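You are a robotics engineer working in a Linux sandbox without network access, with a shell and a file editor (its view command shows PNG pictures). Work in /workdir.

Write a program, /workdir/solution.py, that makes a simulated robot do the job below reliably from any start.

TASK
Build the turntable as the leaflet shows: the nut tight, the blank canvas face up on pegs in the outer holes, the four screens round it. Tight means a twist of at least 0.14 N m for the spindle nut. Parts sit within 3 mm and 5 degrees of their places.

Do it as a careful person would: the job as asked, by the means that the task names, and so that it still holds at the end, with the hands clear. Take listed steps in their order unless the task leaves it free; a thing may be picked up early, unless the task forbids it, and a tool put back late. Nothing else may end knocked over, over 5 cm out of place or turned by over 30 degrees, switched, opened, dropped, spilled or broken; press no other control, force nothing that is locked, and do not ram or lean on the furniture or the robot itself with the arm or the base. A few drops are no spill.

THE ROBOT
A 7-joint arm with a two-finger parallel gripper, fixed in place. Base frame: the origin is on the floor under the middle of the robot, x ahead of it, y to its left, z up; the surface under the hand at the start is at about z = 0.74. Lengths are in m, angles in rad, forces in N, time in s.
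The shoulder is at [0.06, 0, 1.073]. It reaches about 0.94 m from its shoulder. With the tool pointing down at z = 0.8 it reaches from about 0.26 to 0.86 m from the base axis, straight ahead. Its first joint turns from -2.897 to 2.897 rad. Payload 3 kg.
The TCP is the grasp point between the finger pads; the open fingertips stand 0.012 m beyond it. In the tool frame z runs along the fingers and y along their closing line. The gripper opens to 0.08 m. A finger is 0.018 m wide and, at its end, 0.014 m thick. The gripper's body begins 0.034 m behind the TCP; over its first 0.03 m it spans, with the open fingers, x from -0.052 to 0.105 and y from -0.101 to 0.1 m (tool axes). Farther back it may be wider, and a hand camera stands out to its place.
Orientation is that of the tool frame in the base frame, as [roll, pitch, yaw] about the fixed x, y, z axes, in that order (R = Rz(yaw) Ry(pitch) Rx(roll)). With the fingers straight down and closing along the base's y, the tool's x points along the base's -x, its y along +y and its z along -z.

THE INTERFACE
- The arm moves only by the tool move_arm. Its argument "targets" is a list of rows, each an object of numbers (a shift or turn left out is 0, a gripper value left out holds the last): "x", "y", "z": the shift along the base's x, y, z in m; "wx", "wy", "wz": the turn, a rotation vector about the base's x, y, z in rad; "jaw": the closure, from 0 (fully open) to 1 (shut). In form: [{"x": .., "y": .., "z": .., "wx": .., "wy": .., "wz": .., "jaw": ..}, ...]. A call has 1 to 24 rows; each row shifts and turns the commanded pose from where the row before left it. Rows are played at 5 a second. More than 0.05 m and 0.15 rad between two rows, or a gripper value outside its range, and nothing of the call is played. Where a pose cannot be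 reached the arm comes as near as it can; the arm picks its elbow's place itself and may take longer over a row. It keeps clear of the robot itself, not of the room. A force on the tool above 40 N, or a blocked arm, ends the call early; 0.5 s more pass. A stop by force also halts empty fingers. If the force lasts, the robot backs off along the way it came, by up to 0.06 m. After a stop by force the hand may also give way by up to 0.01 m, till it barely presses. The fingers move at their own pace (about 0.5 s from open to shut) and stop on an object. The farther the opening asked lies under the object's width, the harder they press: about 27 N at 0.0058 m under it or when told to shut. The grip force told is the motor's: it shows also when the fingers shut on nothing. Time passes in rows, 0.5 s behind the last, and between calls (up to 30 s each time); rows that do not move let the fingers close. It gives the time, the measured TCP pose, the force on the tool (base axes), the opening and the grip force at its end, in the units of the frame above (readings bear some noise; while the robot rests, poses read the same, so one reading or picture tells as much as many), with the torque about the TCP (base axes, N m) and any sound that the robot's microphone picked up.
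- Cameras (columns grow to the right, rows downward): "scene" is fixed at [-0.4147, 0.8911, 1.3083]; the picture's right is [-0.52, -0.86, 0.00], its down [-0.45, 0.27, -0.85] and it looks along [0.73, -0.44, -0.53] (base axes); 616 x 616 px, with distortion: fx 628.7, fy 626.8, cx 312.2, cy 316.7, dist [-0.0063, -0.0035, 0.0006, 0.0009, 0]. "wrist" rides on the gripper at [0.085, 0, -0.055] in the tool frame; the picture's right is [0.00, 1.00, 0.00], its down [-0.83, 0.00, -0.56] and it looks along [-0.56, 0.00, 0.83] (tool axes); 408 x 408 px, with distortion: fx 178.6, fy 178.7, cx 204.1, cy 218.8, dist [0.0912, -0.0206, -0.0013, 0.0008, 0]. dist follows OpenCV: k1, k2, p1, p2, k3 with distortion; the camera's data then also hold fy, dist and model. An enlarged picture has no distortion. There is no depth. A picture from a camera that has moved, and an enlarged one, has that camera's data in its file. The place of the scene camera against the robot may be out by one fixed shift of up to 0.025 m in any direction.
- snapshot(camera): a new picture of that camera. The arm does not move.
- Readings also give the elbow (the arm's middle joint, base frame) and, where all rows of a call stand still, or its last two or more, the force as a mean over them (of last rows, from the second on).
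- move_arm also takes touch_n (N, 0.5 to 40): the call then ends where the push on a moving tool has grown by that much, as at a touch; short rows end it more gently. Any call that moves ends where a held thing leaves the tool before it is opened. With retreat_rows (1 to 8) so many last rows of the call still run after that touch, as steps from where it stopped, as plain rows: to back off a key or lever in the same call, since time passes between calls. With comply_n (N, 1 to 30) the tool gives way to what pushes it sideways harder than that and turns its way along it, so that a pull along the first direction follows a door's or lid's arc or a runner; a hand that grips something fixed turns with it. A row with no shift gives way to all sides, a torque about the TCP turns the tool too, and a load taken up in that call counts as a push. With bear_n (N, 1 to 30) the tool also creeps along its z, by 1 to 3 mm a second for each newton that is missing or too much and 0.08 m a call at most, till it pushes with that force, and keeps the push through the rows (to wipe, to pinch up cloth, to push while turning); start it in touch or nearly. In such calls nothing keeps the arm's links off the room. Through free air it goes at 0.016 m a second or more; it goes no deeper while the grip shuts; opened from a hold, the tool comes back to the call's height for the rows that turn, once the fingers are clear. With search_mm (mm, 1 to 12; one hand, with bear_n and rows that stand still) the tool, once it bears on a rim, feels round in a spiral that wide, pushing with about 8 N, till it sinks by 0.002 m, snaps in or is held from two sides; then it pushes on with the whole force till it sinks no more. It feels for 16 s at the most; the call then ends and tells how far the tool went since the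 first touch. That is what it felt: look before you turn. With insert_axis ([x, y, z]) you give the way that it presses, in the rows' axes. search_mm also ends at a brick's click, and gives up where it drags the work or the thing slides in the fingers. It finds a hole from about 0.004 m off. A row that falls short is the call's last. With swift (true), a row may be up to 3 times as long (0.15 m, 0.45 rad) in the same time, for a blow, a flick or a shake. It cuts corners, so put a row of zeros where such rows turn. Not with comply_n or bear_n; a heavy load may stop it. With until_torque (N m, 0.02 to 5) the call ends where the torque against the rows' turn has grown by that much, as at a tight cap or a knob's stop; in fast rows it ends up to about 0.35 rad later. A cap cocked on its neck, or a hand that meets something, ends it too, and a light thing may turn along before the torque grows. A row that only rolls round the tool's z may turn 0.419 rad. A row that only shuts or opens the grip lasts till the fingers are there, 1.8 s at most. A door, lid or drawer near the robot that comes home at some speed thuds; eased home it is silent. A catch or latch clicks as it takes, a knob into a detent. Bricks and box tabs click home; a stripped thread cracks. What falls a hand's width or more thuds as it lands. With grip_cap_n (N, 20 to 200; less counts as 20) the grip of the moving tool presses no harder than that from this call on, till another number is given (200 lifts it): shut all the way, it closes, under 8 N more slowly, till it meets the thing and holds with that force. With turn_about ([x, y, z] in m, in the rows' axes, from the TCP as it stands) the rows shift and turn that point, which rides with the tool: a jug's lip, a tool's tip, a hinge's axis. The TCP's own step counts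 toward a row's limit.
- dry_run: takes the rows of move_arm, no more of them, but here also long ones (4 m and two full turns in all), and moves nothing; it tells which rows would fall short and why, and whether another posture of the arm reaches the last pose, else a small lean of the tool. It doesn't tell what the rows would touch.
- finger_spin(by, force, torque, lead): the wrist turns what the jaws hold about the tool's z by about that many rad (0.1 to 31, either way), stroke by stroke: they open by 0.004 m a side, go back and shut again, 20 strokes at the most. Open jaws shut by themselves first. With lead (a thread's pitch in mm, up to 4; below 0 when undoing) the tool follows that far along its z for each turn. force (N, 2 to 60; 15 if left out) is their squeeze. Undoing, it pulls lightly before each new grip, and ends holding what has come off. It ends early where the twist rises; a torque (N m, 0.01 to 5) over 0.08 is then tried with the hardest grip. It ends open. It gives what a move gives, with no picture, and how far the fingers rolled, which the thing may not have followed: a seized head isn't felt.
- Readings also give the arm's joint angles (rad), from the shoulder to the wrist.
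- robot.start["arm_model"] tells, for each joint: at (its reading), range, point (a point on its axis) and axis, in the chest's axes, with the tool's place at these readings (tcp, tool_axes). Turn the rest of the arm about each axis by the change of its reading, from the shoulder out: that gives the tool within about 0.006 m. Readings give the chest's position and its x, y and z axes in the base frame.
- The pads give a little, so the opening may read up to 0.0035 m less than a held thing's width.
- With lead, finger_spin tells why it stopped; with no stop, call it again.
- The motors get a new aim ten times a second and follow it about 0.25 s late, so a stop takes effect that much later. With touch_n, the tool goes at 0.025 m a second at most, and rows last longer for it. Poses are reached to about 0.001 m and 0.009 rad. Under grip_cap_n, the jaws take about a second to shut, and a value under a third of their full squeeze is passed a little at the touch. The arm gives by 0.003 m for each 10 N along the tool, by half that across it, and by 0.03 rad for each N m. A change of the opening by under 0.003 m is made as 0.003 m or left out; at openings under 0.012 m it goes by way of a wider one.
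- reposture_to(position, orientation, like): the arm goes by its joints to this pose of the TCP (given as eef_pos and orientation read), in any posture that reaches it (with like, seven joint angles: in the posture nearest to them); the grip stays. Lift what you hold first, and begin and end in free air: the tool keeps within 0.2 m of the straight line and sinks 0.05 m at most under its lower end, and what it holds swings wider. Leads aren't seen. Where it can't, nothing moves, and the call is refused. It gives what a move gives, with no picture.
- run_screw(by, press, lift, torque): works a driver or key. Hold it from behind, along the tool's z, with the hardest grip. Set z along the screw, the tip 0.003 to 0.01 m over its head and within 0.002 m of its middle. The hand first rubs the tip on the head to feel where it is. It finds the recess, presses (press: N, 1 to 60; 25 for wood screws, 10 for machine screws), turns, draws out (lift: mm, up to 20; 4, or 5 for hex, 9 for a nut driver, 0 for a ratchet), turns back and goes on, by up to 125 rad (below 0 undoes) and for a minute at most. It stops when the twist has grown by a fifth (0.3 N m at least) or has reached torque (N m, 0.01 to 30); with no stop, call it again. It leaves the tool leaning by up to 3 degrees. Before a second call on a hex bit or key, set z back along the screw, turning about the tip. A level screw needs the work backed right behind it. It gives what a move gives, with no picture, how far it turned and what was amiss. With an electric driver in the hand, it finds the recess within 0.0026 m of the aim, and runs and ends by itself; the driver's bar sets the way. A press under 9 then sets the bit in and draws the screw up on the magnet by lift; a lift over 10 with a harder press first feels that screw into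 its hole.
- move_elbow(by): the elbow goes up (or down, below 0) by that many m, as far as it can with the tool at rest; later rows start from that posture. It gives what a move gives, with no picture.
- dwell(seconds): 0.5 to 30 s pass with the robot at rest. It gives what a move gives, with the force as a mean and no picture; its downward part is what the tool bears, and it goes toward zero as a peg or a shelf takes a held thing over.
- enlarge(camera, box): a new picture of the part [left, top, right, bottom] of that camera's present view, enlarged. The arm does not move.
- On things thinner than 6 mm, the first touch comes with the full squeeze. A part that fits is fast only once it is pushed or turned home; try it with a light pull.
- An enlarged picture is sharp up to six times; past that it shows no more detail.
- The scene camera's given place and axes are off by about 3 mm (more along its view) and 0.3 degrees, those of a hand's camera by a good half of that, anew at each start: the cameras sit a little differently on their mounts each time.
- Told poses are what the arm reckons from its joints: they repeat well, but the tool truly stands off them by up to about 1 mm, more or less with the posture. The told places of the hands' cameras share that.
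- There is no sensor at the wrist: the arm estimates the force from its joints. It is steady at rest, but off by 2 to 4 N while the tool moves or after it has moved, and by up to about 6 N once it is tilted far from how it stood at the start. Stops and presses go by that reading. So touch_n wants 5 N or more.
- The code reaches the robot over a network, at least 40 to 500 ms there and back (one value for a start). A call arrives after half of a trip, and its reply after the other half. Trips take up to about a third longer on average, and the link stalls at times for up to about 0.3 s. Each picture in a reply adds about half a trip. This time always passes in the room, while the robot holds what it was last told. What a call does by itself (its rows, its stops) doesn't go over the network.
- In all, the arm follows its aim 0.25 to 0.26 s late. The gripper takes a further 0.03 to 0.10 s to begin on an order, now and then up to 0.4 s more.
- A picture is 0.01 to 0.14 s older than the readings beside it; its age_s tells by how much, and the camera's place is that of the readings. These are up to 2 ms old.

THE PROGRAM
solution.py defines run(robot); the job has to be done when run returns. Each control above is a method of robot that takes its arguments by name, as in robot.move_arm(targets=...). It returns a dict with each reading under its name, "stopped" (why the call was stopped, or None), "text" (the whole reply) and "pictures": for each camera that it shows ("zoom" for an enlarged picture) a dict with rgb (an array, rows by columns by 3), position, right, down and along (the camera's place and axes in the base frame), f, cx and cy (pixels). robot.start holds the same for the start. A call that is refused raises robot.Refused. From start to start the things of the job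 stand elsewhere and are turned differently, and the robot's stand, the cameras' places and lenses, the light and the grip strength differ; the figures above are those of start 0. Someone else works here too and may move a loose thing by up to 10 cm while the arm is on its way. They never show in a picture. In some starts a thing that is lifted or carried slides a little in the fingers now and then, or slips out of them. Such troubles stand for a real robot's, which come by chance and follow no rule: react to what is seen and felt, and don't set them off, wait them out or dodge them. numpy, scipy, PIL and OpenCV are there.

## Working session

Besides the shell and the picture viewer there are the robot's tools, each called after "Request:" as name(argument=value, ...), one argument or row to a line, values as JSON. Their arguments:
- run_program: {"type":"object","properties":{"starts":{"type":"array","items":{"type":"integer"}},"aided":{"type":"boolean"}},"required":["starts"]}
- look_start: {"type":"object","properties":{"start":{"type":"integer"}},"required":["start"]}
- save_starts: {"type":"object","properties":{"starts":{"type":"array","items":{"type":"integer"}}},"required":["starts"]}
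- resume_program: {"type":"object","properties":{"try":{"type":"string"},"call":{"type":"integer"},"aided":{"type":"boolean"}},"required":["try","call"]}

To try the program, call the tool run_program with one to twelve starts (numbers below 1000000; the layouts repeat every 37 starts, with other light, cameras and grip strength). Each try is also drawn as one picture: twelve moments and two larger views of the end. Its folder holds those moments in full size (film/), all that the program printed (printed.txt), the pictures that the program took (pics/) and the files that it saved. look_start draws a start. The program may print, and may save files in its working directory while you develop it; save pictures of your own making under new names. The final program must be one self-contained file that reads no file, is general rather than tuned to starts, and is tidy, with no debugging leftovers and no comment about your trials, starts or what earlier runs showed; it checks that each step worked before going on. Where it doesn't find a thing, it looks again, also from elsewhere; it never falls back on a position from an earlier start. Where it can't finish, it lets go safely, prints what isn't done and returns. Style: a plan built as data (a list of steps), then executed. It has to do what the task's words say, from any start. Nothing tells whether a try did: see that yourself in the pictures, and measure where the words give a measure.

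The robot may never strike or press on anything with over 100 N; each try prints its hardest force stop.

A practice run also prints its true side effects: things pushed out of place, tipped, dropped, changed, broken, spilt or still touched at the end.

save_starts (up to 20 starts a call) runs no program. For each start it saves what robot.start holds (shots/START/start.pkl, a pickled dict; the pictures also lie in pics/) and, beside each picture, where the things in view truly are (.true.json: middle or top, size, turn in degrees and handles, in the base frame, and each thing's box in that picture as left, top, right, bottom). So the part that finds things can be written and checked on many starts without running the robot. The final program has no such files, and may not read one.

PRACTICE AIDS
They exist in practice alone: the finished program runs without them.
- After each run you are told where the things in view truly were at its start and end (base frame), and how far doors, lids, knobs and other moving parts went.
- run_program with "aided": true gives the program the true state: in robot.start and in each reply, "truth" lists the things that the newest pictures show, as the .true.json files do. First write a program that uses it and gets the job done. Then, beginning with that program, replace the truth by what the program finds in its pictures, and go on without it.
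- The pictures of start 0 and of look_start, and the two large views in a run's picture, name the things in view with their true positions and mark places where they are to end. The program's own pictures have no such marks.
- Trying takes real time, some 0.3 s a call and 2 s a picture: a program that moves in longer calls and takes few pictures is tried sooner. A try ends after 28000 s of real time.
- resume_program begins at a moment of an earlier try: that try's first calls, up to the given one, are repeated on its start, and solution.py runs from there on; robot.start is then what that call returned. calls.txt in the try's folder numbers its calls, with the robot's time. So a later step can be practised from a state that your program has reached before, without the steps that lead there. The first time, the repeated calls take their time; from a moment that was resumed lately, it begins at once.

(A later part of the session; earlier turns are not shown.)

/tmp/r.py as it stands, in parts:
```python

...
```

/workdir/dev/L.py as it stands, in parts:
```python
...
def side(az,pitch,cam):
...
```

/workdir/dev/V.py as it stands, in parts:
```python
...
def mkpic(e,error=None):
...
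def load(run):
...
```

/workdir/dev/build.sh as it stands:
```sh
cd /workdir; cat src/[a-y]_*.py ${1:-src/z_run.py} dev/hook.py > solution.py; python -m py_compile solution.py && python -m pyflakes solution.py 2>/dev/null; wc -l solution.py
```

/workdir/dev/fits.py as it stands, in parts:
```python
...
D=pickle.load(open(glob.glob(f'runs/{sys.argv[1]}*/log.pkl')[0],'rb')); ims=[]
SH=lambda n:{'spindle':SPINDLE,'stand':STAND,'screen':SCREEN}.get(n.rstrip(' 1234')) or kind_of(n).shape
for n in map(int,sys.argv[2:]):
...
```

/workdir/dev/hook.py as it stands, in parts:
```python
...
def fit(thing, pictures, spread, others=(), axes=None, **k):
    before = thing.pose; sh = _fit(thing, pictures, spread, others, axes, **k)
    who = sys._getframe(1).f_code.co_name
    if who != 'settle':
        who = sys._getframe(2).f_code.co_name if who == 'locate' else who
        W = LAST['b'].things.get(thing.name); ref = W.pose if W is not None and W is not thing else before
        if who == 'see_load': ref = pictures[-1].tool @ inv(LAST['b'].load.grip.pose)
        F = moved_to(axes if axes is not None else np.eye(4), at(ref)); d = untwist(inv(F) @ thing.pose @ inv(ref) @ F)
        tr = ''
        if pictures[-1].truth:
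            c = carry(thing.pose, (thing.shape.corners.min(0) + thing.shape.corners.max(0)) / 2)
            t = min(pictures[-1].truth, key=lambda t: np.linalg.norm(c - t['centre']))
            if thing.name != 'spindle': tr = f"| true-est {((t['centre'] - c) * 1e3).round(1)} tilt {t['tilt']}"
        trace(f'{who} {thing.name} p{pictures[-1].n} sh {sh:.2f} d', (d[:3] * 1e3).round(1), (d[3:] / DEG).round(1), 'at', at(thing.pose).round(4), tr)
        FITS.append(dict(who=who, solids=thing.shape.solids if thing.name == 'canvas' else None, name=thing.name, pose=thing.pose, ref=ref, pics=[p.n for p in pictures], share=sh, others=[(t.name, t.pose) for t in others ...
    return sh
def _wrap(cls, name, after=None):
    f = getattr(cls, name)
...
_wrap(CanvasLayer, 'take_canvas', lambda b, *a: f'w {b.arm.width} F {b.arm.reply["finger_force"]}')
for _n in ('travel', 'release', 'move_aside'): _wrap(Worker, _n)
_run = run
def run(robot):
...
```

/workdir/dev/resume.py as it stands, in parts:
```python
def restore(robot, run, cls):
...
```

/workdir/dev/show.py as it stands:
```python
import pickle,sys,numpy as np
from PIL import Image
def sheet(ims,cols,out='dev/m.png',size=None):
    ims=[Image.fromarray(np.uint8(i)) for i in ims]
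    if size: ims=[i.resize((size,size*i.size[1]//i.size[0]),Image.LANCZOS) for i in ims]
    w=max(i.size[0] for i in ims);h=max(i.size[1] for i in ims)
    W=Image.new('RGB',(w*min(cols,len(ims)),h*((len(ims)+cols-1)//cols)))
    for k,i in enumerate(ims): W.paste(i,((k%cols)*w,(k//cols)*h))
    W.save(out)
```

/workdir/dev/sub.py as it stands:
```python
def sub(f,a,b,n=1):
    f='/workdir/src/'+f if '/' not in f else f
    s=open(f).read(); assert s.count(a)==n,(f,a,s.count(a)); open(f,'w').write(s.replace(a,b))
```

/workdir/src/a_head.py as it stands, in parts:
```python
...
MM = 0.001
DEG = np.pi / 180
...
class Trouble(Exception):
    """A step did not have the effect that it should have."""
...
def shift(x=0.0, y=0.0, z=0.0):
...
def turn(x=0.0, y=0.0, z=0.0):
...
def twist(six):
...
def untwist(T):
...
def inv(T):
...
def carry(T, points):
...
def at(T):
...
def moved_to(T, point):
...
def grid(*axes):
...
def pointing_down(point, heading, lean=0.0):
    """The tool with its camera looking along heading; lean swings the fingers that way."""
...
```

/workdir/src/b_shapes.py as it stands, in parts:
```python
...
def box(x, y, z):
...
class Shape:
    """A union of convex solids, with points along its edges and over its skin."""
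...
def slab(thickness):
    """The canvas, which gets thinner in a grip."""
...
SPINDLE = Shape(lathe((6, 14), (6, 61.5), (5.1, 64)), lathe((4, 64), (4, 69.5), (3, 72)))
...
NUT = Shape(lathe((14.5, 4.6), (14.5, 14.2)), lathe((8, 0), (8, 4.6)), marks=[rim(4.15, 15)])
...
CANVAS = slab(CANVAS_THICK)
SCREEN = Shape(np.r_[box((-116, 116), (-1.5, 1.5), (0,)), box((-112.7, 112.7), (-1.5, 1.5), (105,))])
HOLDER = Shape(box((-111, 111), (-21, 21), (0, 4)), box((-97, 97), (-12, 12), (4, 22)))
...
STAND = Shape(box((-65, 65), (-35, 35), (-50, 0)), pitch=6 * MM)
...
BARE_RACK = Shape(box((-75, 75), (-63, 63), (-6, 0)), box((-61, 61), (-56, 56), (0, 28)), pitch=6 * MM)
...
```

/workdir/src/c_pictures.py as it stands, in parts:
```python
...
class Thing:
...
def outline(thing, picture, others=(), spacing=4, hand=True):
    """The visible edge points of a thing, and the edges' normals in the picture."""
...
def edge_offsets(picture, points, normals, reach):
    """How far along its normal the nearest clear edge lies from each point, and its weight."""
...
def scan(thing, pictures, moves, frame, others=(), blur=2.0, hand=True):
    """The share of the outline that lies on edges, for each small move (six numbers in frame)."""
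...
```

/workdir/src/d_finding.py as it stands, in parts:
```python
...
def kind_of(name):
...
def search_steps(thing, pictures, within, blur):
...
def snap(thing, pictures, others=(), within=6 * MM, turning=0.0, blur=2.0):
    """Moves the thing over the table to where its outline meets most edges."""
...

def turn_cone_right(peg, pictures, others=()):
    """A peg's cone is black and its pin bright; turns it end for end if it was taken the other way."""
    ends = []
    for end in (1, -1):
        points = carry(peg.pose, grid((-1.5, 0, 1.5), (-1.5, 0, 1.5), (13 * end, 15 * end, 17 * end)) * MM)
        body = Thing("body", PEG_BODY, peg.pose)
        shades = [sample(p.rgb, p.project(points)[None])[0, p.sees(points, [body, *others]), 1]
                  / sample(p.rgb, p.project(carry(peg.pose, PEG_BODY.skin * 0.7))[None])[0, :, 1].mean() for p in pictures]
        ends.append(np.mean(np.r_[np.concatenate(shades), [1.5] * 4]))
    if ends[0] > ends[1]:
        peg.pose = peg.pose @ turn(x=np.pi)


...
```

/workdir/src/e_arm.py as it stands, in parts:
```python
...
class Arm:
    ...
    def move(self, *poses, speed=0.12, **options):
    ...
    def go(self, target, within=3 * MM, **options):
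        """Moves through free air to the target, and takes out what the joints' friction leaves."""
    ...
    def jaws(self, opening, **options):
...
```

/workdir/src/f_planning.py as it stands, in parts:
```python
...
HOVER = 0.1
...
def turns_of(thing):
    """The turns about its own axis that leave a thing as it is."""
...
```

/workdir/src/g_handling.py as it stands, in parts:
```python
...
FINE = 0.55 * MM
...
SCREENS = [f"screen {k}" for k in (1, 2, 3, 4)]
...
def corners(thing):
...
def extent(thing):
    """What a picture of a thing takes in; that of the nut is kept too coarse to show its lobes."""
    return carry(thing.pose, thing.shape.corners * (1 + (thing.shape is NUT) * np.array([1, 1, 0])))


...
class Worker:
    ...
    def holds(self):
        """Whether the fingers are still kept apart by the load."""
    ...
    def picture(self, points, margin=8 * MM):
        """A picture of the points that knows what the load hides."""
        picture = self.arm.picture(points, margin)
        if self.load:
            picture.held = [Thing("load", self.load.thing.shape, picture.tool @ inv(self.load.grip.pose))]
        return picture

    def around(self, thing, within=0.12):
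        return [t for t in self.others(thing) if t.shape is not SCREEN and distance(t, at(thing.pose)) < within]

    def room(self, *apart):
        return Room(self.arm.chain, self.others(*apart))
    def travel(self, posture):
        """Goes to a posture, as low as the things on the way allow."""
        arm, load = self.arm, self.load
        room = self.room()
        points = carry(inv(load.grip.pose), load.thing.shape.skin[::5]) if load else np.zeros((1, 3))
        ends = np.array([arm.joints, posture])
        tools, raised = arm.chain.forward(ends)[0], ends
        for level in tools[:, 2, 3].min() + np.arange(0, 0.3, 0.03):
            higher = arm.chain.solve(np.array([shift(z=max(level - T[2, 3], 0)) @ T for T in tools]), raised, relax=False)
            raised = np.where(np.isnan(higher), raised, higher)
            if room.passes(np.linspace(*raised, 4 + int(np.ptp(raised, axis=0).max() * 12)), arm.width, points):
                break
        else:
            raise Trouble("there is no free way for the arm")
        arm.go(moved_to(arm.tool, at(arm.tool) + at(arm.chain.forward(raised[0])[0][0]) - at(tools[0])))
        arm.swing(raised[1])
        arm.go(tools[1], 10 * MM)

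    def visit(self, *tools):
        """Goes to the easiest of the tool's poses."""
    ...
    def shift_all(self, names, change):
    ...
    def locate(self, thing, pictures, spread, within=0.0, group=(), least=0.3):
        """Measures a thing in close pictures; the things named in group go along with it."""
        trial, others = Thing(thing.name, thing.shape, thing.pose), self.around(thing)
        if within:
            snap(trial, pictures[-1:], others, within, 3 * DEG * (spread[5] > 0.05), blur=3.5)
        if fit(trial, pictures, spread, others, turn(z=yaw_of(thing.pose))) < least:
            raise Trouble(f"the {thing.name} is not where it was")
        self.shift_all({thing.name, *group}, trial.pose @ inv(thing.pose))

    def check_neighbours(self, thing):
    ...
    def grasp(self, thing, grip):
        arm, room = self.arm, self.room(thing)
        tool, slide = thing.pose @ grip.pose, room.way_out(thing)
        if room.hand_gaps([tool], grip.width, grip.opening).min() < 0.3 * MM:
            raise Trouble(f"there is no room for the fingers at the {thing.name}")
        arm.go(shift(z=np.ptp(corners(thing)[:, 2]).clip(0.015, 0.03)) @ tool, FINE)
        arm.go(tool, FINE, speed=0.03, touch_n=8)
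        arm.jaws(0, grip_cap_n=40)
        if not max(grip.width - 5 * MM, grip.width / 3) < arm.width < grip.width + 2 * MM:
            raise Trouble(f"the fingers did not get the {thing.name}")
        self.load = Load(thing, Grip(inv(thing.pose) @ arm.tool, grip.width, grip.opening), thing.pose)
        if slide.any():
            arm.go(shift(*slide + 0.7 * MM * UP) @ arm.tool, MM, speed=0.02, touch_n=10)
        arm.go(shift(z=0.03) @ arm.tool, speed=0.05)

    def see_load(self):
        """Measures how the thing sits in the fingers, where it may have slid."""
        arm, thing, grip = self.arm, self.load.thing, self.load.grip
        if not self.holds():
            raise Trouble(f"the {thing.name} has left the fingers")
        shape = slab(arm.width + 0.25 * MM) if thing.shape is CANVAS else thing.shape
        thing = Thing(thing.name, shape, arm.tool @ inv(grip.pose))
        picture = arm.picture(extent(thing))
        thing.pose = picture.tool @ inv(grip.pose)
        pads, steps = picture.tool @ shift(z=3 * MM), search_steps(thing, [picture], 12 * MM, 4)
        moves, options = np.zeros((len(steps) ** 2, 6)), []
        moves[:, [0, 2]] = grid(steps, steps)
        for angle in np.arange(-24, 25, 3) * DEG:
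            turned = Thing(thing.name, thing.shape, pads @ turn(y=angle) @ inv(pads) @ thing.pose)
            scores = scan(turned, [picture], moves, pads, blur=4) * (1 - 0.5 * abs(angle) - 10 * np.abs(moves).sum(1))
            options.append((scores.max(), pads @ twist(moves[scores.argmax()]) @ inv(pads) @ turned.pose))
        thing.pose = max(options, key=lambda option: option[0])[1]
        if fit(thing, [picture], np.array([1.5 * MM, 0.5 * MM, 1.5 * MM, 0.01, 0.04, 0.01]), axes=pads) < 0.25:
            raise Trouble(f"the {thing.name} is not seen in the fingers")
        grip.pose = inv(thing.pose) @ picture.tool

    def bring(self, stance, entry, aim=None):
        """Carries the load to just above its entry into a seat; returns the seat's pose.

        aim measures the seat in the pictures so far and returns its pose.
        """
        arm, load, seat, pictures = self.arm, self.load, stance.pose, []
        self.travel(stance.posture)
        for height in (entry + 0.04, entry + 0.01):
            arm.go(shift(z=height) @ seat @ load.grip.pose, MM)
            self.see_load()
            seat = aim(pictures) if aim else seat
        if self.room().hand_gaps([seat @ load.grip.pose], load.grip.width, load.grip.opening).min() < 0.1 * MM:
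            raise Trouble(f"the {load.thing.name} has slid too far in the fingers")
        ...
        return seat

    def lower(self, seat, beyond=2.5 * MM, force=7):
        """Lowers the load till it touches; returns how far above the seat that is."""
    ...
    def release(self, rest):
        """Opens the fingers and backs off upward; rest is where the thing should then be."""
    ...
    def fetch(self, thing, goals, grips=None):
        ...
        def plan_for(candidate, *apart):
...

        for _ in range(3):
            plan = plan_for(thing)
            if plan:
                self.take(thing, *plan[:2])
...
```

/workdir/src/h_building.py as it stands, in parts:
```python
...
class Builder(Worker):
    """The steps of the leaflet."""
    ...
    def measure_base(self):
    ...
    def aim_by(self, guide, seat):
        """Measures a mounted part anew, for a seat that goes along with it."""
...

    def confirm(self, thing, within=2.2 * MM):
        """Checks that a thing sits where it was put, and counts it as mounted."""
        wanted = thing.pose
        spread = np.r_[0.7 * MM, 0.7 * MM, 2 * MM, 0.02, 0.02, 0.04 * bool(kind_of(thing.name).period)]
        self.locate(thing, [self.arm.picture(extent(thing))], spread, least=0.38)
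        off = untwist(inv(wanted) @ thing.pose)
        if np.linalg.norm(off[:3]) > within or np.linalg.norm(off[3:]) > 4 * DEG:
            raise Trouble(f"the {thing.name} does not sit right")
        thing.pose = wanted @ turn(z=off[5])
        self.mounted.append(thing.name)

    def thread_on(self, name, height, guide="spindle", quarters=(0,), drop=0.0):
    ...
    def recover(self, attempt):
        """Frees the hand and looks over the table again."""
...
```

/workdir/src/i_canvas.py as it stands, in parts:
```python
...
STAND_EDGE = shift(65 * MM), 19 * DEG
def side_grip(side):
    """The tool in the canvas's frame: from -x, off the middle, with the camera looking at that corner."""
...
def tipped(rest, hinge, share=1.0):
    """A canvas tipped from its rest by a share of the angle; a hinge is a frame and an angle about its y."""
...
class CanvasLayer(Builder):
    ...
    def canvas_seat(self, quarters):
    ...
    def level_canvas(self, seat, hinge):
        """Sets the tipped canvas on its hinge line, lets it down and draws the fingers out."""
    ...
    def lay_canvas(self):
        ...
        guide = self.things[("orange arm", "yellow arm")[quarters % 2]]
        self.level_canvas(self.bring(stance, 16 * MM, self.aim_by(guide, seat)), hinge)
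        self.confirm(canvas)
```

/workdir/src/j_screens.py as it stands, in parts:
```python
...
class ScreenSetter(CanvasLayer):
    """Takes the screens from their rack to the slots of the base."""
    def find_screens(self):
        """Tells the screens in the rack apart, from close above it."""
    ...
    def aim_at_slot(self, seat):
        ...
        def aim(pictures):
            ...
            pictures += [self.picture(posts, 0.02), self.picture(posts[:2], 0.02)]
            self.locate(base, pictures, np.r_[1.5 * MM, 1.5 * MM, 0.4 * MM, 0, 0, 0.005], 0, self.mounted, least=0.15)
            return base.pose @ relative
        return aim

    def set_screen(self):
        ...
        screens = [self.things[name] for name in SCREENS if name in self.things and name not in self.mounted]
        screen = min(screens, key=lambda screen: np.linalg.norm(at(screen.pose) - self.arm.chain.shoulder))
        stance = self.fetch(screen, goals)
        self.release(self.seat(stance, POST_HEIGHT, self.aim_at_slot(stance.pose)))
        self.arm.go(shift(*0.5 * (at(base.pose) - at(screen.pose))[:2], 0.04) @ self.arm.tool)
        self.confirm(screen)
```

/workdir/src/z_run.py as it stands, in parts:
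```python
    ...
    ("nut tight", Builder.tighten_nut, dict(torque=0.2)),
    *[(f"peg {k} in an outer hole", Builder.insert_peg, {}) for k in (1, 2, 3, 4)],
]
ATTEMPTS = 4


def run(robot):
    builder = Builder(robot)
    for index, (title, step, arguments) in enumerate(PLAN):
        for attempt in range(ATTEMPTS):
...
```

```bash
cd /workdir && cat > dev/t_hand.py <<'E'
exec(open('dev/V.py').read())
SH=lambda n:{'spindle':SPINDLE,'stand':STAND}.get(n) or kind_of(n).shape
def cases(which):
    C=[]
    if 's' in which:
        D=pickle.load(open('runs/024_start20/log.pkl','rb'))
        for n,g in D['hand']:
            p=mkpic(D['log'][n]); C.append((f'scr{n}',p,'screen',SCREEN,p.tool@inv(g),D['log'][n]['truth']))
    if 'c' in which:
        for run,ns in (('020_start20',(2,6,11)),('021_start20',(2,4))):
            D=pickle.load(open(f'runs/{run}/log.pkl','rb'))
            for n in ns:
                n+=3*(run[:3]=='020'); p=mkpic(D['log'][n]); C.append((f'can{n}',p,'canvas',slab(p.opening+.25*MM),p.tool@inv(side_grip(-1)),D['log'][n]['truth']))
    if 'p' in which:
        for run in ('018_start17','018_start20'):
            D=pickle.load(open(f'runs/{run}/log.pkl','rb'))
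            for f in [f for f in D['fits'] if f['who']=='see_load'][::2]:
                n=f['pics'][-1]; C.append((f"{f['name'][:6]}{n}",mkpic(D['log'][n]),f['name'],SH(f['name']),f['ref'],D['log'][n]['truth']))
    return C
def err(thing,truth):
    c=carry(thing.pose,(thing.shape.corners.min(0)+thing.shape.corners.max(0))/2); t=min(truth,key=lambda t:np.linalg.norm(c-t['centre'])); return t['centre']-c
def test(est,which,trials=4,amp=(6,14,8),verbose=True):
    rng=np.random.default_rng(0); bad=tot=0; t0=time.time()
    for tag,p,name,shape,pose,truth in cases(which):
        out=[]; pads=p.tool@shift(z=3*MM)
        for k in range(trials):
            d=np.zeros(3) if k==0 else rng.uniform((-1,-1,-1),(1,.2,1))*amp*(MM,MM,DEG)
            if tag in('scr74','scr79','scr84','scr89') and k: d[1]+=20*MM
            th=Thing(name,shape,pads@shift(d[0],0,d[1])@turn(y=d[2])@inv(pads)@pose); sh=est(th,p)
            e=p.tool[:3,:3].T@err(th,truth)*1e3; a=untwist(inv(p.tool)@th.pose@inv(pose)@p.tool)[4]/DEG
            out.append(f'{e[0]:5.1f}{e[2]:5.1f} a{a:5.1f} {sh:.2f}'); tot+=1; bad+=np.abs(e).max()>2.2
        if verbose: print(f'{tag:10s}',' |'.join(out))
    print('bad',bad,'of',tot,f'{(time.time()-t0)/tot:.2f}s each')
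E
cat > /tmp/h.py <<'E'
exec(open('dev/t_hand.py').read())
def est(thing,p,top=6):
    pads=p.tool@shift(z=3*MM); steps=search_steps(thing,[p],10*MM,3); options=[]
    moves=np.zeros((len(steps)*7,6)); moves[:,[0,2]]=grid(steps,np.linspace(-3,3,7)*MM)
    for depth,angle in grid(np.arange(-6,25,6)*MM,np.arange(-24,25,3)*DEG):
        slid=Thing(thing.name,thing.shape,pads@shift(z=depth)@turn(y=angle)@inv(pads)@thing.pose)
        scores=scan(slid,[p],moves,pads,blur=2.5)*(1-.3*abs(angle)-3*np.abs(moves+(0,0,depth,0,0,0)).sum(1))
        slid.pose=pads@twist(moves[scores.argmax()])@inv(pads)@slid.pose; options.append((scores.max(),slid))
    options.sort(key=lambda o:-o[0]); res=[]
    for s,slid in options[:top]:
        sh=fit(slid,[p],np.array([4*MM,.5*MM,4*MM,.01,.06,.01]),axes=pads,reaches=(5,4,3,2,2,2))
        res.append((scan(slid,[p],np.zeros((1,6)),pads,blur=1)[0],sh,slid.pose))
    s,sh,thing.pose=max(res,key=lambda r:r[0]); return sh
test(est,sys.argv[1])
E
python /tmp/h.py sc
```

```text
scr35       -0.0  2.0 a -0.3 0.90 | -0.0  2.1 a -0.4 0.90 |  2.2  5.9 a -2.6 0.87 |  0.9  3.5 a -1.2 0.88
scr40       -0.2  1.9 a -0.2 0.92 | -0.2  1.7 a -0.2 0.92 | -0.2  1.8 a -0.2 0.92 | -0.2  1.9 a -0.2 0.92
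scr48       -0.1  1.8 a -0.3 0.92 | -0.1  1.6 a -0.3 0.92 | -0.1  1.7 a -0.3 0.92 | -0.1  2.2 a -0.4 0.92
scr53       -0.2  2.5 a -0.3 0.93 | -0.2  2.7 a -0.3 0.93 | -0.2  2.6 a -0.3 0.93 | -0.2  2.6 a -0.3 0.93
scr61        2.1  4.0 a -2.1 0.81 | -0.0  0.6 a -0.0 0.87 |  2.1  4.0 a -2.1 0.81 |  0.1  1.3 a -0.2 0.88
scr66       -0.3  1.5 a -0.2 0.91 | -0.2  1.8 a -0.3 0.90 | -0.3  1.8 a -0.3 0.91 | -0.3  1.3 a -0.1 0.91
scr74        0.1 -0.7 a  0.7 0.95 |  0.1 -0.7 a  0.7 0.95 | -1.1 -3.3 a  2.0 0.94 | -0.7 -2.6 a  1.6 0.95
scr79       -1.1 -0.7 a  1.1 0.95 | -1.3 -0.8 a  1.2 0.95 | -1.0 -1.3 a  1.1 0.95 | -1.8 -3.8 a  2.8 0.94
scr84       -0.4  1.2 a -0.6 0.94 | -0.3 -0.2 a -0.5 0.94 | -6.7-14.3 a  8.4 0.92 | -2.6 -3.8 a  1.8 0.94
scr89        0.1  2.7 a -1.0 0.96 |  0.2  2.0 a -0.9 0.97 | -1.4 -1.4 a  0.9 0.96 | -0.3  1.1 a -0.4 0.97
can5         0.1  0.2 a  2.7 0.84 |  0.1  0.3 a  2.6 0.84 |  0.1  0.4 a  2.6 0.84 |  0.2  0.1 a  2.7 0.83
can9        -0.1 -0.0 a  2.5 0.84 | -0.1 -0.1 a  2.6 0.84 | -0.1 -0.2 a  2.6 0.84 | -0.0  0.0 a  2.7 0.85
can14        0.9  0.2 a  2.5 0.85 |  0.8  0.1 a  2.5 0.85 |  0.9  0.2 a  2.4 0.85 |  0.8  0.3 a  2.7 0.82
can2         0.5  0.0 a  2.6 0.86 |  0.5  0.1 a  2.5 0.87 |  0.4 -0.2 a  2.7 0.86 |  0.5  0.1 a  2.5 0.87
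can4         0.4  0.3 a  2.5 0.82 | -0.5  5.5 a  3.8 0.75 | -0.3  5.3 a  3.8 0.75 |  0.3  0.1 a  2.6 0.82
bad 17 of 60 0.27s each
```

```bash
cd /workdir && cat > /tmp/h.py <<'E'
exec(open('dev/t_hand.py').read())
T=float(sys.argv[2]); SCREEN=Shape(np.r_[box((-116, 116), (-T/2, T/2), (0,)), box((-112.7, 112.7), (-T/2, T/2), (105,))])
def agreement(thing,p,tol):
    points,normals=outline(thing,p,spacing=2); off,w=edge_offsets(p,points,normals,3)
    return np.sum(w*np.exp(-(off/tol)**2))/(len(points)+20)
def est(thing,p,top=int(sys.argv[3])):
    pads=p.tool@shift(z=3*MM); steps=search_steps(thing,[p],10*MM,3); options=[]
    moves=np.zeros((len(steps)*7,6)); moves[:,[0,2]]=grid(steps,np.linspace(-3,3,7)*MM)
    for depth,angle in grid(np.arange(-6,25,6)*MM,np.arange(-24,25,3)*DEG):
        slid=Thing(thing.name,thing.shape,pads@shift(z=depth)@turn(y=angle)@inv(pads)@thing.pose)
        scores=scan(slid,[p],moves,pads,blur=2.5)*(1-.3*abs(angle)-3*np.abs(moves+(0,0,depth,0,0,0)).sum(1))
        slid.pose=pads@twist(moves[scores.argmax()])@inv(pads)@slid.pose; options.append((scores.max(),slid))
    options.sort(key=lambda o:-o[0]); res=[]
    for s,slid in options[:top]:
        sh=fit(slid,[p],np.array([20*MM,1*MM,20*MM,.02,.3,.02]),axes=pads,reaches=(6,5,4,3,2,2))
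        res.append((agreement(slid,p,float(sys.argv[4])),sh,slid.pose))
    s,sh,thing.pose=max(res,key=lambda r:r[0]); return s
test(est,sys.argv[1],trials=5)
E
export OMP_NUM_THREADS=1; python /tmp/h.py sc 3.1 8 0.6 > /tmp/a.txt & python /tmp/h.py s 3.0 8 1.0 > /tmp/b.txt; wait; cat /tmp/a.txt /tmp/b.txt
```

```text
scr35        0.4  0.1 a -0.1 0.82 |  0.4  0.0 a -0.1 0.82 |  0.4 -0.0 a -0.1 0.82 |  0.4  0.1 a -0.1 0.82 |  0.4  0.1 a -0.1 0.82
scr40        0.2  0.4 a -0.0 0.83 |  0.2  0.4 a -0.0 0.83 |  0.2  0.4 a -0.0 0.83 |  0.2  0.4 a -0.0 0.83 |  0.2  0.4 a -0.0 0.83
scr48        0.3 -0.0 a -0.1 0.85 |  0.3 -0.0 a -0.1 0.85 |  0.3 -0.0 a -0.1 0.85 |  0.3 -0.0 a -0.1 0.85 |  0.3  0.0 a -0.1 0.85
scr53        0.2  0.6 a -0.0 0.84 |  0.2  0.6 a -0.0 0.84 |  0.2  0.6 a -0.0 0.84 |  0.2  0.6 a -0.0 0.84 |  0.2  0.6 a -0.0 0.84
scr61        0.3 -0.0 a -0.1 0.79 |  0.3 -0.1 a -0.0 0.79 |  0.3 -0.1 a -0.0 0.79 |  0.3 -0.1 a -0.0 0.79 |  0.3 -0.1 a -0.0 0.79
scr66       -0.1  0.3 a -0.0 0.83 | -0.1  0.3 a -0.0 0.83 | -0.1  0.3 a -0.0 0.83 | -0.1  0.3 a -0.0 0.83 | -0.1  0.2 a -0.0 0.83
scr74        0.5 -1.7 a  0.6 0.80 |  0.6 -1.5 a  0.5 0.80 |  0.5 -1.6 a  0.6 0.80 |  0.6 -1.5 a  0.6 0.80 |  0.6 -1.6 a  0.6 0.80
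scr79       -0.2 -1.4 a  0.5 0.86 | -0.2 -1.4 a  0.5 0.85 | -0.1 -1.3 a  0.5 0.85 | -0.2 -1.4 a  0.5 0.85 | -0.2 -1.4 a  0.5 0.86
scr84       -0.2 -0.7 a -0.5 0.81 | -0.2 -0.7 a -0.5 0.81 | -0.2 -0.7 a -0.5 0.81 | -0.2 -0.7 a -0.5 0.81 | -0.2 -0.8 a -0.5 0.81
scr89        0.0  0.0 a -0.4 0.86 |  0.5  0.6 a -0.8 0.84 |  0.5  0.6 a -0.8 0.84 |  0.1 -0.3 a -0.3 0.86 |  0.5  0.6 a -0.8 0.84
can5         0.1  0.3 a  2.6 0.60 | -1.6 -1.3 a  3.9 0.64 | -1.6 -1.3 a  3.9 0.64 |  0.2  0.3 a  2.6 0.61 | -1.6 -1.3 a  3.9 0.64
can9        -0.1 -0.1 a  2.5 0.69 | -0.1 -0.1 a  2.5 0.69 | -0.1 -0.1 a  2.5 0.69 | -0.1 -0.1 a  2.5 0.69 | -0.1 -0.1 a  2.5 0.69
can14        0.8  0.1 a  2.6 0.70 |  0.8  0.1 a  2.6 0.70 |  0.8  0.1 a  2.6 0.70 |  0.8  0.1 a  2.6 0.70 |  0.8  0.0 a  2.6 0.70
can2         0.4 -0.1 a  2.7 0.69 |  0.4 -0.1 a  2.7 0.69 |  0.4 -0.1 a  2.7 0.69 |  0.3 -0.1 a  2.5 0.70 |  0.4 -0.1 a  2.7 0.69
can4         0.3  0.1 a  2.6 0.66 | -0.4  5.8 a  3.6 0.62 | -0.4  5.8 a  3.6 0.62 |  0.3  0.1 a  2.6 0.66 |  0.3  0.1 a  2.6 0.66
bad 2 of 75 0.31s each
scr35       -0.0  1.9 a -0.3 0.84 | -0.0  1.9 a -0.3 0.84 | -0.0  1.9 a -0.3 0.84 |  0.0  1.8 a -0.3 0.84 | -0.0  1.9 a -0.3 0.84
scr40       -0.2  2.2 a -0.3 0.85 | -0.2  2.2 a -0.3 0.85 | -0.2  2.2 a -0.3 0.85 | -0.2  2.3 a -0.3 0.85 | -0.2  2.2 a -0.3 0.85
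scr48       -0.1  1.8 a -0.3 0.85 | -0.1  1.8 a -0.3 0.85 | -0.1  1.8 a -0.3 0.85 | -0.1  1.8 a -0.3 0.85 | -0.1  1.8 a -0.3 0.85
scr53       -0.2  2.4 a -0.3 0.86 | -1.6 -0.2 a  1.2 0.82 | -0.2  2.4 a -0.3 0.86 | -0.2  2.4 a -0.3 0.86 | -0.2  2.4 a -0.3 0.86
scr61       -0.1  1.8 a -0.3 0.80 | -0.1  1.8 a -0.3 0.80 | -0.1  1.8 a -0.3 0.80 | -0.1  1.8 a -0.3 0.80 | -0.1  1.8 a -0.3 0.80
scr66       -0.5  2.1 a -0.2 0.84 | -0.5  2.1 a -0.2 0.84 | -0.5  2.0 a -0.2 0.84 | -0.5  2.1 a -0.2 0.84 | -0.5  2.1 a -0.2 0.84
scr74        0.1  0.7 a  0.5 0.85 |  0.1  0.6 a  0.5 0.85 | -0.2 -0.3 a  0.9 0.82 | -0.0  0.4 a  0.6 0.85 | -0.2 -0.3 a  0.9 0.81
scr79       -0.5  1.1 a  0.3 0.87 | -0.7  0.6 a  0.6 0.87 | -0.7  0.7 a  0.5 0.87 | -0.7  0.8 a  0.5 0.87 | -0.7  0.7 a  0.5 0.87
scr84       -0.5  1.7 a -0.7 0.85 | -0.5  1.7 a -0.7 0.85 | -0.5  1.7 a -0.7 0.85 | -0.5  1.7 a -0.7 0.85 | -1.4 -0.3 a  0.4 0.85
scr89       -0.3  2.2 a -0.5 0.86 |  0.1  3.0 a -1.0 0.86 |  0.1  3.1 a -1.0 0.86 | -0.3  2.0 a -0.5 0.87 |  0.1  3.0 a -1.0 0.86
bad 10 of 50 0.30s each
```

```bash
cd /workdir && export OMP_NUM_THREADS=1; python /tmp/h.py sc 3.1 14 0.8 > /tmp/a.txt & python /tmp/h.py p 3.1 8 0.8 > /tmp/b.txt; wait; tail -6 /tmp/a.txt; cat /tmp/b.txt
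```

```text
can5        -2.3 -1.9 a  4.4 0.66 | -1.6 -1.3 a  3.9 0.68 | -1.6 -1.3 a  3.9 0.68 | -1.6 -1.3 a  3.9 0.68 | -1.6 -1.3 a  3.9 0.68
can9        -0.1 -0.1 a  2.5 0.74 | -0.1 -0.1 a  2.5 0.74 | -0.1 -0.1 a  2.5 0.74 | -0.1 -0.1 a  2.5 0.74 | -0.1 -0.1 a  2.5 0.74
can14        0.8  0.1 a  2.6 0.75 |  0.8  0.0 a  2.6 0.75 |  0.8  0.1 a  2.6 0.75 |  0.8  0.1 a  2.6 0.75 |  0.8  0.0 a  2.6 0.75
can2         0.3 -0.1 a  2.5 0.75 |  0.4 -0.1 a  2.7 0.75 |  0.3 -0.1 a  2.5 0.75 |  0.3 -0.1 a  2.4 0.75 |  0.3 -0.1 a  2.5 0.75
can4         0.3  0.1 a  2.6 0.70 |  0.3  0.1 a  2.6 0.70 |  0.3  0.1 a  2.6 0.70 |  0.3  0.1 a  2.6 0.70 |  0.3  0.1 a  2.6 0.70
bad 1 of 75 0.39s each
slide 35     0.6  0.5 a  0.6 0.43 |  0.6  0.5 a  0.6 0.43 |  0.6  0.5 a  0.6 0.43 |  0.9  0.3 a  0.3 0.43 |  0.6  0.5 a  0.6 0.43
hub43        0.1  1.0 a -0.0 0.50 |  0.0  1.0 a -0.1 0.51 |  0.0  1.0 a -0.0 0.51 |  0.0  1.0 a -0.0 0.50 |  0.0  1.0 a -0.0 0.50
yellow51     0.2 -0.1 a  0.1 0.56 |  0.2 -0.1 a  0.1 0.56 |  0.2 -0.1 a  0.1 0.56 |  0.2 -0.1 a  0.1 0.56 |  0.2 -0.1 a  0.1 0.56
orange59    -0.1  0.6 a -0.2 0.55 | -0.1  0.6 a -0.2 0.55 | -0.1  0.6 a -0.2 0.55 | -0.1  0.6 a -0.2 0.55 | -0.1  0.6 a -0.2 0.55
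collar67     0.5  0.1 a  0.3 0.49 |  0.5  0.1 a  0.3 0.49 |  0.5  0.1 a  0.3 0.49 | 11.8 19.2 a 27.1 0.66 |  0.5  0.1 a  0.3 0.49
nut75       -0.1  0.1 a -1.0 0.22 | -0.1  0.1 a -1.2 0.23 | -0.1  0.1 a -1.0 0.22 | -0.1  0.1 a -1.2 0.23 | -0.1  0.1 a -1.2 0.23
peg 183      0.2  0.1 a  0.2 0.48 |  0.2  0.1 a  0.2 0.48 |  0.2  0.1 a  0.2 0.48 |  0.2  0.1 a  0.2 0.48 |  0.2  0.1 a  0.2 0.48
peg 291      0.6 -0.2 a  0.0 0.43 |  0.6 -0.2 a  0.0 0.43 |  0.6 -0.2 a -0.1 0.43 |  0.6 -0.2 a -0.1 0.43 |  0.6 -0.2 a -0.1 0.43
peg 399      0.8  0.3 a  0.1 0.45 |  0.8  0.3 a  0.1 0.44 |  0.8  0.3 a  0.1 0.44 |  0.8  0.3 a  0.1 0.45 |  0.8  0.3 a  0.1 0.44
peg 4106     0.9 -0.0 a  0.1 0.43 |  0.9 -0.0 a  0.0 0.43 |  0.9 -0.0 a  0.0 0.43 |  0.9 -0.0 a  0.0 0.43 |  0.9 -0.0 a  0.0 0.43
slide 35     1.0 -0.2 a  0.1 0.44 |  2.7 10.9 a 27.1 0.48 |  1.0 -0.2 a  0.0 0.44 |  0.6  0.2 a  0.5 0.44 |  0.6  0.2 a  0.5 0.44
hub43        0.1 -0.1 a  0.1 0.55 |  0.1 -0.1 a  0.1 0.55 |  0.1 -0.1 a  0.1 0.55 |  0.1 -0.1 a  0.1 0.55 |  0.1 -0.1 a  0.1 0.55
yellow51    -0.2  0.0 a -0.2 0.63 | -0.2  0.0 a -0.2 0.63 | -0.2  0.0 a -0.2 0.63 | -0.2  0.0 a -0.2 0.63 | -0.2  0.0 a -0.2 0.63
orange86     0.1 -0.3 a  0.3 0.61 |  0.1 -0.3 a  0.3 0.61 |  0.1 -0.3 a  0.3 0.61 |  0.1 -0.3 a  0.3 0.61 |  0.1 -0.3 a  0.3 0.61
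collar94     0.2  0.8 a  0.5 0.52 |  0.2  0.8 a  0.5 0.52 |  0.2  0.8 a  0.5 0.52 |  0.2  0.8 a  0.5 0.52 |  0.2  0.8 a  0.5 0.52
nut102      -0.3  0.3 a -0.1 0.22 | -0.4  0.3 a -0.0 0.23 | -0.3  0.3 a -0.0 0.23 | -0.3  0.3 a -0.0 0.23 |  6.4 20.2 a 25.2 0.45
peg 1109     0.2  0.3 a  0.1 0.45 |  0.2  0.3 a  0.0 0.44 |  0.1  0.3 a  1.5 0.40 |  0.2  0.3 a  0.2 0.44 |  0.1  0.3 a  0.0 0.44
peg 2116     0.2 -0.2 a  0.1 0.54 |  0.2 -0.2 a  0.1 0.54 |  0.2 -0.2 a  0.1 0.54 |  0.2 -0.2 a  0.1 0.54 |  0.2 -0.2 a  0.1 0.54
peg 3123     0.6  0.1 a  0.5 0.48 |  0.6  0.1 a  0.5 0.48 |  0.6  0.1 a  0.5 0.48 |  0.6  0.1 a  0.5 0.48 |  0.6  0.1 a  0.5 0.48
peg 4130     0.7  0.2 a  0.2 0.46 |  0.7  0.2 a  0.2 0.46 |  0.7  0.2 a  0.2 0.46 |  0.7  0.2 a  0.2 0.46 |  0.7  0.2 a  0.2 0.46
bad 3 of 100 0.50s each
```

```bash
cd /workdir && PYTHONPATH=dev python - <<'E'
from sub import sub
sub('b_shapes.py','box((-116, 116), (-1.5, 1.5), (0,)), box((-112.7, 112.7), (-1.5, 1.5), (105,))','box((-116, 116), (-1.55, 1.55), (0,)), box((-112.7, 112.7), (-1.55, 1.55), (105,))')
sub('d_finding.py','''def turn_cone_right(''','''def agreement(thing, picture):
    """How much of the thing's outline lies right on edges; a short outline counts for little."""
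    points, normals = outline(thing, picture, spacing=2)
    if not len(points):
        return 0.0
    offsets, weights = edge_offsets(picture, points, normals, 3)
    return (weights * np.exp(-1.5 * offsets ** 2)).sum() / (len(points) + 200)


def find_in_hand(thing, picture):
    """Moves a held thing to where it has slid between the pads; returns the share of edges that agree."""
    pads, expected, guesses = picture.tool @ shift(z=3 * MM), thing.pose, []
    across, along = grid(search_steps(thing, [picture], 10 * MM, 3), np.linspace(-3, 3, 7) * MM).T
    moves = np.outer(across, np.eye(6)[0]) + np.outer(along, np.eye(6)[2])

    def likelihood(pose):
        slide = untwist(inv(pads) @ pose @ inv(expected) @ pads)
        return 1 - 0.4 * abs(slide[4]) - 4 * np.linalg.norm(slide[:3])

    for depth, angle in grid(np.arange(-6, 25, 6) * MM, np.arange(-24, 25, 3) * DEG):
        guess = Thing(thing.name, thing.shape, pads @ shift(z=depth) @ turn(y=angle) @ inv(pads) @ expected)
        scores = scan(guess, [picture], moves, pads, blur=2.5)
        guess.pose = pads @ twist(moves[scores.argmax()]) @ inv(pads) @ guess.pose
        guesses.append((scores.max() * likelihood(guess.pose), guess))
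    results, spread = [], np.array([20 * MM, MM, 20 * MM, 0.02, 0.3, 0.02])
    for _, guess in sorted(guesses, key=lambda entry: -entry[0])[:14]:
        share = fit(guess, [picture], spread, axes=pads, reaches=(6, 5, 4, 3, 2, 2))
        results.append((agreement(guess, picture) * likelihood(guess.pose), share, guess.pose))
    _, share, thing.pose = max(results, key=lambda result: result[0])
    return share


def turn_cone_right(''')
s=open('src/g_handling.py').read()
a=s.index('    def see_load(self):'); b=s.index('    def bring(')
s=s[:a]+'''    def see_load(self):
        """Measures how the load sits in the fingers; returns how far it has slid."""
        arm, thing, grip = self.arm, self.load.thing, self.load.grip
        if not self.holds():
            raise Trouble(f"the {thing.name} has left the fingers")
        shape = slab(arm.width + 0.25 * MM) if thing.shape is CANVAS else thing.shape
        thing = Thing(thing.name, shape, arm.tool @ inv(grip.pose))
        picture = arm.picture(extent(thing))
        thing.pose = picture.tool @ inv(grip.pose)
        if find_in_hand(thing, picture) < 0.25:
            raise Trouble(f"the {thing.name} is not seen in the fingers")
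        before, grip.pose = grip.pose, inv(thing.pose) @ picture.tool
        return np.linalg.norm(at(grip.pose) - at(before))

'''+s[b:]
open('src/g_handling.py','w').write(s)
sub('g_handling.py','''    """What a picture of a thing takes in; that of the nut is kept too coarse to show its lobes."""
    return carry(thing.pose, thing.shape.corners * (1 + (thing.shape is NUT) * np.array([1, 1, 0])))
''','''    """What a close picture takes in: a screen's near end, and so much round the nut that its lobes blur."""
    if thing.shape is SCREEN:
        return carry(thing.pose, np.minimum(SCREEN.corners, (-0.03, 1, 1)))
    return carry(thing.pose, thing.shape.corners * ((2, 2, 1) if thing.shape is NUT else 1))
''')
sub('g_handling.py','''        self.shift_all({thing.name, *group}, trial.pose @ inv(thing.pose))
''','''        level = moved_to(trial.pose, (*at(trial.pose)[:2], thing.pose[2, 3]))
        self.shift_all(group, level @ inv(thing.pose))
        if thing.name not in group:
            thing.pose = trial.pose
''')
sub('g_handling.py','''        points = carry(inv(load.grip.pose), load.thing.shape.skin[::5]) if load else np.zeros((1, 3))
''','''        points = carry(inv(load.grip.pose), load.thing.shape.skin[::5]) if load else np.zeros((1, 3))
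        points = np.r_[points, points + (0, 0, 15 * MM)]
''')
sub('g_handling.py','''        arm.go(shift(z=0.03) @ arm.tool, speed=0.05)

''','''        arm.go(shift(z=0.03) @ arm.tool, speed=0.05)
        if self.see_load() > 6 * MM:
            rest = shift(*slide) @ self.load.source
            self.lower(moved_to(arm.tool @ inv(self.load.grip.pose), at(rest)), force=6)
            self.release(rest)
            raise Trouble(f"the {thing.name} slid in the fingers")

''')
sub('g_handling.py','''        for _ in range(3):
            plan = plan_for(thing)
''','''        if self.load:
            stance = self.room().stance(goals, turns_of(thing), self.load.grip, self.arm.joints)
            if not stance:
                raise Trouble(f"there is no way to bring the {thing.name}")
            return stance
        for _ in range(3):
            plan = plan_for(thing)
''')
sub('h_building.py','''    def confirm(self, thing, within=2.2 * MM):
        """Checks that a thing sits where it was put, and counts it as mounted."""
        wanted = thing.pose
        spread = np.r_[0.7 * MM, 0.7 * MM, 2 * MM, 0.02, 0.02, 0.04 * bool(kind_of(thing.name).period)]
        self.locate(thing, [self.arm.picture(extent(thing))], spread, least=0.38)
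        off = untwist(inv(wanted) @ thing.pose)
        if np.linalg.norm(off[:3]) > within or np.linalg.norm(off[3:]) > 4 * DEG:
            raise Trouble(f"the {thing.name} does not sit right")
        thing.pose = wanted @ turn(z=off[5])
        self.mounted.append(thing.name)
''','''    def sits(self, thing, seat, play=0.0, within=2.2 * MM):
        """Whether a picture shows the thing in the seat; play is how far it may lie to the side."""
        seen = Thing(thing.name, thing.shape, seat)
        picture = self.arm.picture(corners(seen) if play else extent(seen))
        others = [t for t in self.around(seen) if t is not thing]
        if play:
            snap(seen, [picture], others, play, play * 8, blur=2.5)
        spread = np.r_[MM + play, MM + play, 2 * MM, 0.02, 0.02, 0.04 * bool(kind_of(thing.name).period)]
        share = fit(seen, [picture], spread, others)
        off = untwist(inv(seat) @ seen.pose)
        return share > 0.38 and np.linalg.norm(off[:3]) < within and np.linalg.norm(off[3:]) < 4 * DEG

    def confirm(self, thing, **tolerance):
        """Checks that a thing sits where it was put, and counts it as mounted."""
        if not self.sits(thing, thing.pose, **tolerance):
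            raise Trouble(f"the {thing.name} does not sit right")
        self.mounted.append(thing.name)
''')
sub('h_building.py','''        if self.load:
            self.put_back()
''','''        if self.load and self.load.thing.shape is not SCREEN:
            self.put_back()
''')
sub('i_canvas.py','''        self.level_canvas(self.bring(stance, 16 * MM, self.aim_by(guide, seat)), hinge)
        self.confirm(canvas)
''','''        self.level_canvas(self.bring(stance, 16 * MM, self.aim_by(guide, seat)), hinge)
        self.mounted.append("canvas")

    def put_back(self):
        load = self.load
        if load.thing.shape is not CANVAS:
            return super().put_back()
        seat = tipped(load.source, STAND_EDGE)
        self.visit(shift(z=HOVER) @ seat @ load.grip.pose)
        self.arm.go(shift(z=0.02) @ seat @ load.grip.pose, FINE)
        return self.level_canvas(seat, STAND_EDGE)

    def look_down(self):
        """Brings the hand over the middle of the turntable."""
        base = self.things["base"].pose
        self.visit(*[base @ turn(z=k * np.pi / 2) @ pointing_down((0.02, 0, 0.2), 0) for k in range(4)])

    def nudge(self, side):
        """Pushes the canvas's -x side into line, with a finger on either side of the peg."""
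        arm = self.arm
        tools = [side @ pointing_down((-84.1 * MM, 0, 16 * MM), heading) for heading in (0, np.pi)]
        back = shift(*-12 * MM * side[:3, 0])
        self.visit(*[shift(z=0.06) @ back @ tool for tool in tools])
        tool = min(tools, key=lambda tool: -tool[:3, 0] @ arm.tool[:3, 0])
        arm.go(back @ tool, FINE, touch_n=7)
        arm.move(tool, speed=0.02, touch_n=7)
        arm.go(back @ arm.tool)
        arm.go(shift(z=0.06) @ arm.tool)

    def centre_canvas(self):
        canvas = self.things["canvas"]
        self.arm.jaws(0.07)
        self.look_down()
        if not self.sits(canvas, canvas.pose, play=7 * MM, within=1.7 * MM):
            for k in range(4):
                self.nudge(self.canvas_seat(k))
            self.look_down()
            if not self.sits(canvas, canvas.pose, play=7 * MM, within=2.5 * MM):
                raise Trouble("the canvas does not sit right")
''')
sub('j_screens.py','''            self.locate(base, pictures, np.r_[1.5 * MM, 1.5 * MM, 0.4 * MM, 0, 0, 0.005], 0, self.mounted, least=0.15)
''','''            self.locate(base, pictures, np.r_[1.5 * MM, 1.5 * MM, 0.4 * MM, 0, 0, 0.005],
                        3 * MM * (len(pictures) == 2), self.mounted)
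''')
sub('j_screens.py','''        screen = min(screens, key=lambda screen: np.linalg.norm(at(screen.pose) - self.arm.chain.shoulder))
''','''        screen = self.load.thing if self.load else screens[0]
''')
sub('j_screens.py','''        self.confirm(screen)
''','''        self.confirm(screen, play=2.5 * MM, within=3 * MM)

    def inspect(self):
        """Looks once more at the canvas and the screens, and takes the hand away."""
        self.arm.jaws(0.08)
        self.look_down()
        wrong = [name for name in ("canvas", *SCREENS)
                 if not self.sits(self.things[name], self.things[name].pose, play=2.5 * MM, within=3 * MM)]
        self.arm.go(shift(z=0.1) @ self.arm.tool)
        if wrong:
            raise Trouble("not seen in place: " + ", ".join(wrong))
''')
sub('z_run.py','''for k in (1, 2, 3, 4)],
''','''for k in (1, 2, 3, 4)],
    ("canvas on the pegs", ScreenSetter.lay_canvas, {}),
    ("canvas between the cones", ScreenSetter.centre_canvas, {}),
    ("measure the base again", Builder.measure_base, {}),
    ("find the screens", ScreenSetter.find_screens, {}),
    *[(f"screen {k} in its slots", ScreenSetter.set_screen, {}) for k in (1, 2, 3, 4)],
    ("last look", ScreenSetter.inspect, {}),
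''')
sub('z_run.py','builder = Builder(robot)','builder = ScreenSetter(robot)')
# hook
sub('dev/hook.py','''    if who != 'settle':
''','''    if who not in ('settle', 'find_in_hand'): report(who, thing, before, pictures, sh, others, axes)
    return sh
_fih = find_in_hand
def find_in_hand(thing, picture):
    before = thing.pose; sh = _fih(thing, picture); report('see_load', thing, before, [picture], sh, (), picture.tool); return sh
def report(who, thing, before, pictures, sh, others, axes):
    if 1:
''')
sub('dev/hook.py','sys._getframe(2).f_code.co_name if','sys._getframe(3).f_code.co_name if')
sub('dev/hook.py','''F = moved_to(axes if axes is not None else np.eye(4), at(ref)); d =''','''F = axes if who == 'see_load' else moved_to(axes if axes is not None else np.eye(4), at(ref)); d =''')
sub('dev/hook.py','''for t in others]))
    return sh
''','''for t in others]))
''')
sub('dev/hook.py',"'release', 'move_aside'): _wrap(Worker, _n)","'release', 'move_aside'): _wrap(Worker, _n)\n_wrap(CanvasLayer, 'nudge', lambda b, *a: f'F {b.arm.reply[\"force\"]}')")
sub('dev/fits.py',"'screen':SCREEN}","'screen':SCREEN,'rack':BARE_RACK}")
E
cat > /tmp/h.py <<'E'
exec(open('dev/t_hand.py').read())
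test(find_in_hand,sys.argv[1],trials=5,verbose=len(sys.argv)>2)
E
export OMP_NUM_THREADS=1; python /tmp/h.py sc 1 > /tmp/a.txt & python /tmp/h.py p > /tmp/b.txt; wait; tail -6 /tmp/a.txt; cat /tmp/b.txt
cat dev/resume.py - > /tmp/r.py <<'E'
def run(robot):
    b = restore(robot, '018_start20', ScreenSetter)
    b.lay_canvas(); b.centre_canvas()
    for k in range(4): b.nudge(b.canvas_seat(k))
    b.centre_canvas(); b.measure_base(); b.find_screens()
    for k in range(4):
        try: b.set_screen()
        except Trouble as e:
            print(e); b.recover(0); b.set_screen()
    b.inspect()
E
sh dev/build.sh /tmp/r.py
```

```text
can5        -2.3 -1.9 a  4.4 0.79 | -1.6 -1.3 a  3.9 0.81 | -1.6 -1.3 a  3.9 0.81 |  0.2  0.3 a  2.6 0.87 |  0.2  0.3 a  2.6 0.87
can9        -0.1 -0.1 a  2.5 0.85 | -0.1 -0.1 a  2.5 0.85 | -0.1 -0.1 a  2.5 0.85 | -0.1 -0.1 a  2.5 0.85 | -0.1 -0.1 a  2.5 0.85
can14        0.8  0.1 a  2.6 0.84 |  0.8  0.0 a  2.6 0.84 |  0.8  0.1 a  2.6 0.84 |  0.8  0.1 a  2.6 0.84 |  0.8  0.0 a  2.6 0.84
can2         0.4 -0.1 a  2.7 0.86 |  0.3 -0.1 a  2.4 0.86 |  0.3 -0.1 a  2.5 0.84 |  0.3 -0.1 a  2.5 0.85 |  0.3 -0.1 a  2.5 0.84
can4         0.3  0.1 a  2.6 0.82 |  0.3  0.1 a  2.6 0.82 |  0.3  0.1 a  2.6 0.82 |  0.3  0.1 a  2.6 0.82 |  0.3  0.1 a  2.6 0.82
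bad 1 of 75 0.42s each
bad 1 of 100 0.64s each
1734 solution.py
```

Request:
resume_program(
  try="018_start20",
  call=401,
  aided=true,
)

```text
start 20: the program ran to its end; ended at 999 s after 224 calls; force stops 1, the hardest at 40 N; side effects: none; picture: runs/025_start20/film.png
truly, at the start (base frame, m): turntable base middle [0.273, 0.405, 0.776], turned -45.0 degrees; slide ring middle [0.41, 0.265, 0.746], turned -64.0 degrees; hub middle [0.672, 0.39, 0.756], turned 34.0 degrees; yellow arm middle [0.456, 0.154, 0.747], turned 52.0 degrees; orange arm middle [0.65, 0.067, 0.747], turned -129.0 degrees; brass collar middle [0.509, 0.116, 0.744], turned -138.0 degrees; canvas peg middle [0.345, 0.147, 0.763], turned -21.0 degrees; canvas peg middle [0.586, 0.447, 0.763], turned -16.0 degrees; canvas peg middle [0.495, -0.003, 0.763], turned -29.0 degrees; canvas peg middle [0.71, 0.226, 0.763], turned -43.0 degrees; blank canvas middle [0.108, 0.596, 0.798], turned -45.0 degrees; splash screen middle [-0.043, 0.747, 0.799], turned 45.0 degrees; splash screen middle [-0.02, 0.725, 0.799], turned 45.0 degrees; splash screen middle [0.004, 0.701, 0.799], turned 45.0 degrees; splash screen middle [0.025, 0.68, 0.799], turned 45.0 degrees; spindle nut middle [0.528, 0.042, 0.748], turned -176.0 degrees
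truly, at the end (base frame, m): turntable base middle [0.272, 0.404, 0.776], turned -45.0 degrees; slide ring middle [0.272, 0.404, 0.76], turned -61.0 degrees; hub middle [0.272, 0.404, 0.782], turned -46.0 degrees; yellow arm middle [0.272, 0.404, 0.787], turned 134.0 degrees; orange arm middle [0.272, 0.404, 0.787], turned -136.0 degrees; canvas peg middle [0.214, 0.349, 0.804], turned 28.0 degrees; canvas peg middle [0.327, 0.346, 0.804], turned 106.0 degrees; canvas peg middle [0.329, 0.46, 0.804], turned 0.0 degrees; blank canvas middle [0.272, 0.404, 0.822], turned -136.0 degrees; splash screen middle [-0.043, 0.747, 0.799], turned 45.0 degrees; splash screen middle [-0.02, 0.725, 0.799], turned 45.0 degrees; splash screen middle [0.375, 0.474, 0.833], turned 135.0 degrees; splash screen middle [0.185, 0.492, 0.807], turned 45.0 degrees; leaflet middle [0.437, 0.748, 0.873], turned -44.0 degrees
the hand was stopped in row 5: the force on the tool passed its limit at 40 N (the readings are from after the stop); the commanded pose is now the measured one
ption, another exception occurred:

Traceback (most recent call last):
  File "solution.py", line 1729, in run
    try: _run(Spy(robot))
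         ~~~~^^^^^^^^^^^^
  File "solution.py", line 1662, in run
    print(e); b.recover(0); b.set_screen()
                            ~~~~~~~~~~~~^^
  File "solution.py", line 1635, in set_screen
    self.confirm(screen, play=2.5 * MM, within=3 * MM)
    ~~~~~~~~~~~~^^^^^^^^^^^^^^^^^^^^^^^^^^^^^^^^^^^^^^
  File "solution.py", line 1384, in confirm
    raise Trouble(f"the {thing.name} does not sit right")
<run_path>.Trouble: the screen 2 does not sit right
```

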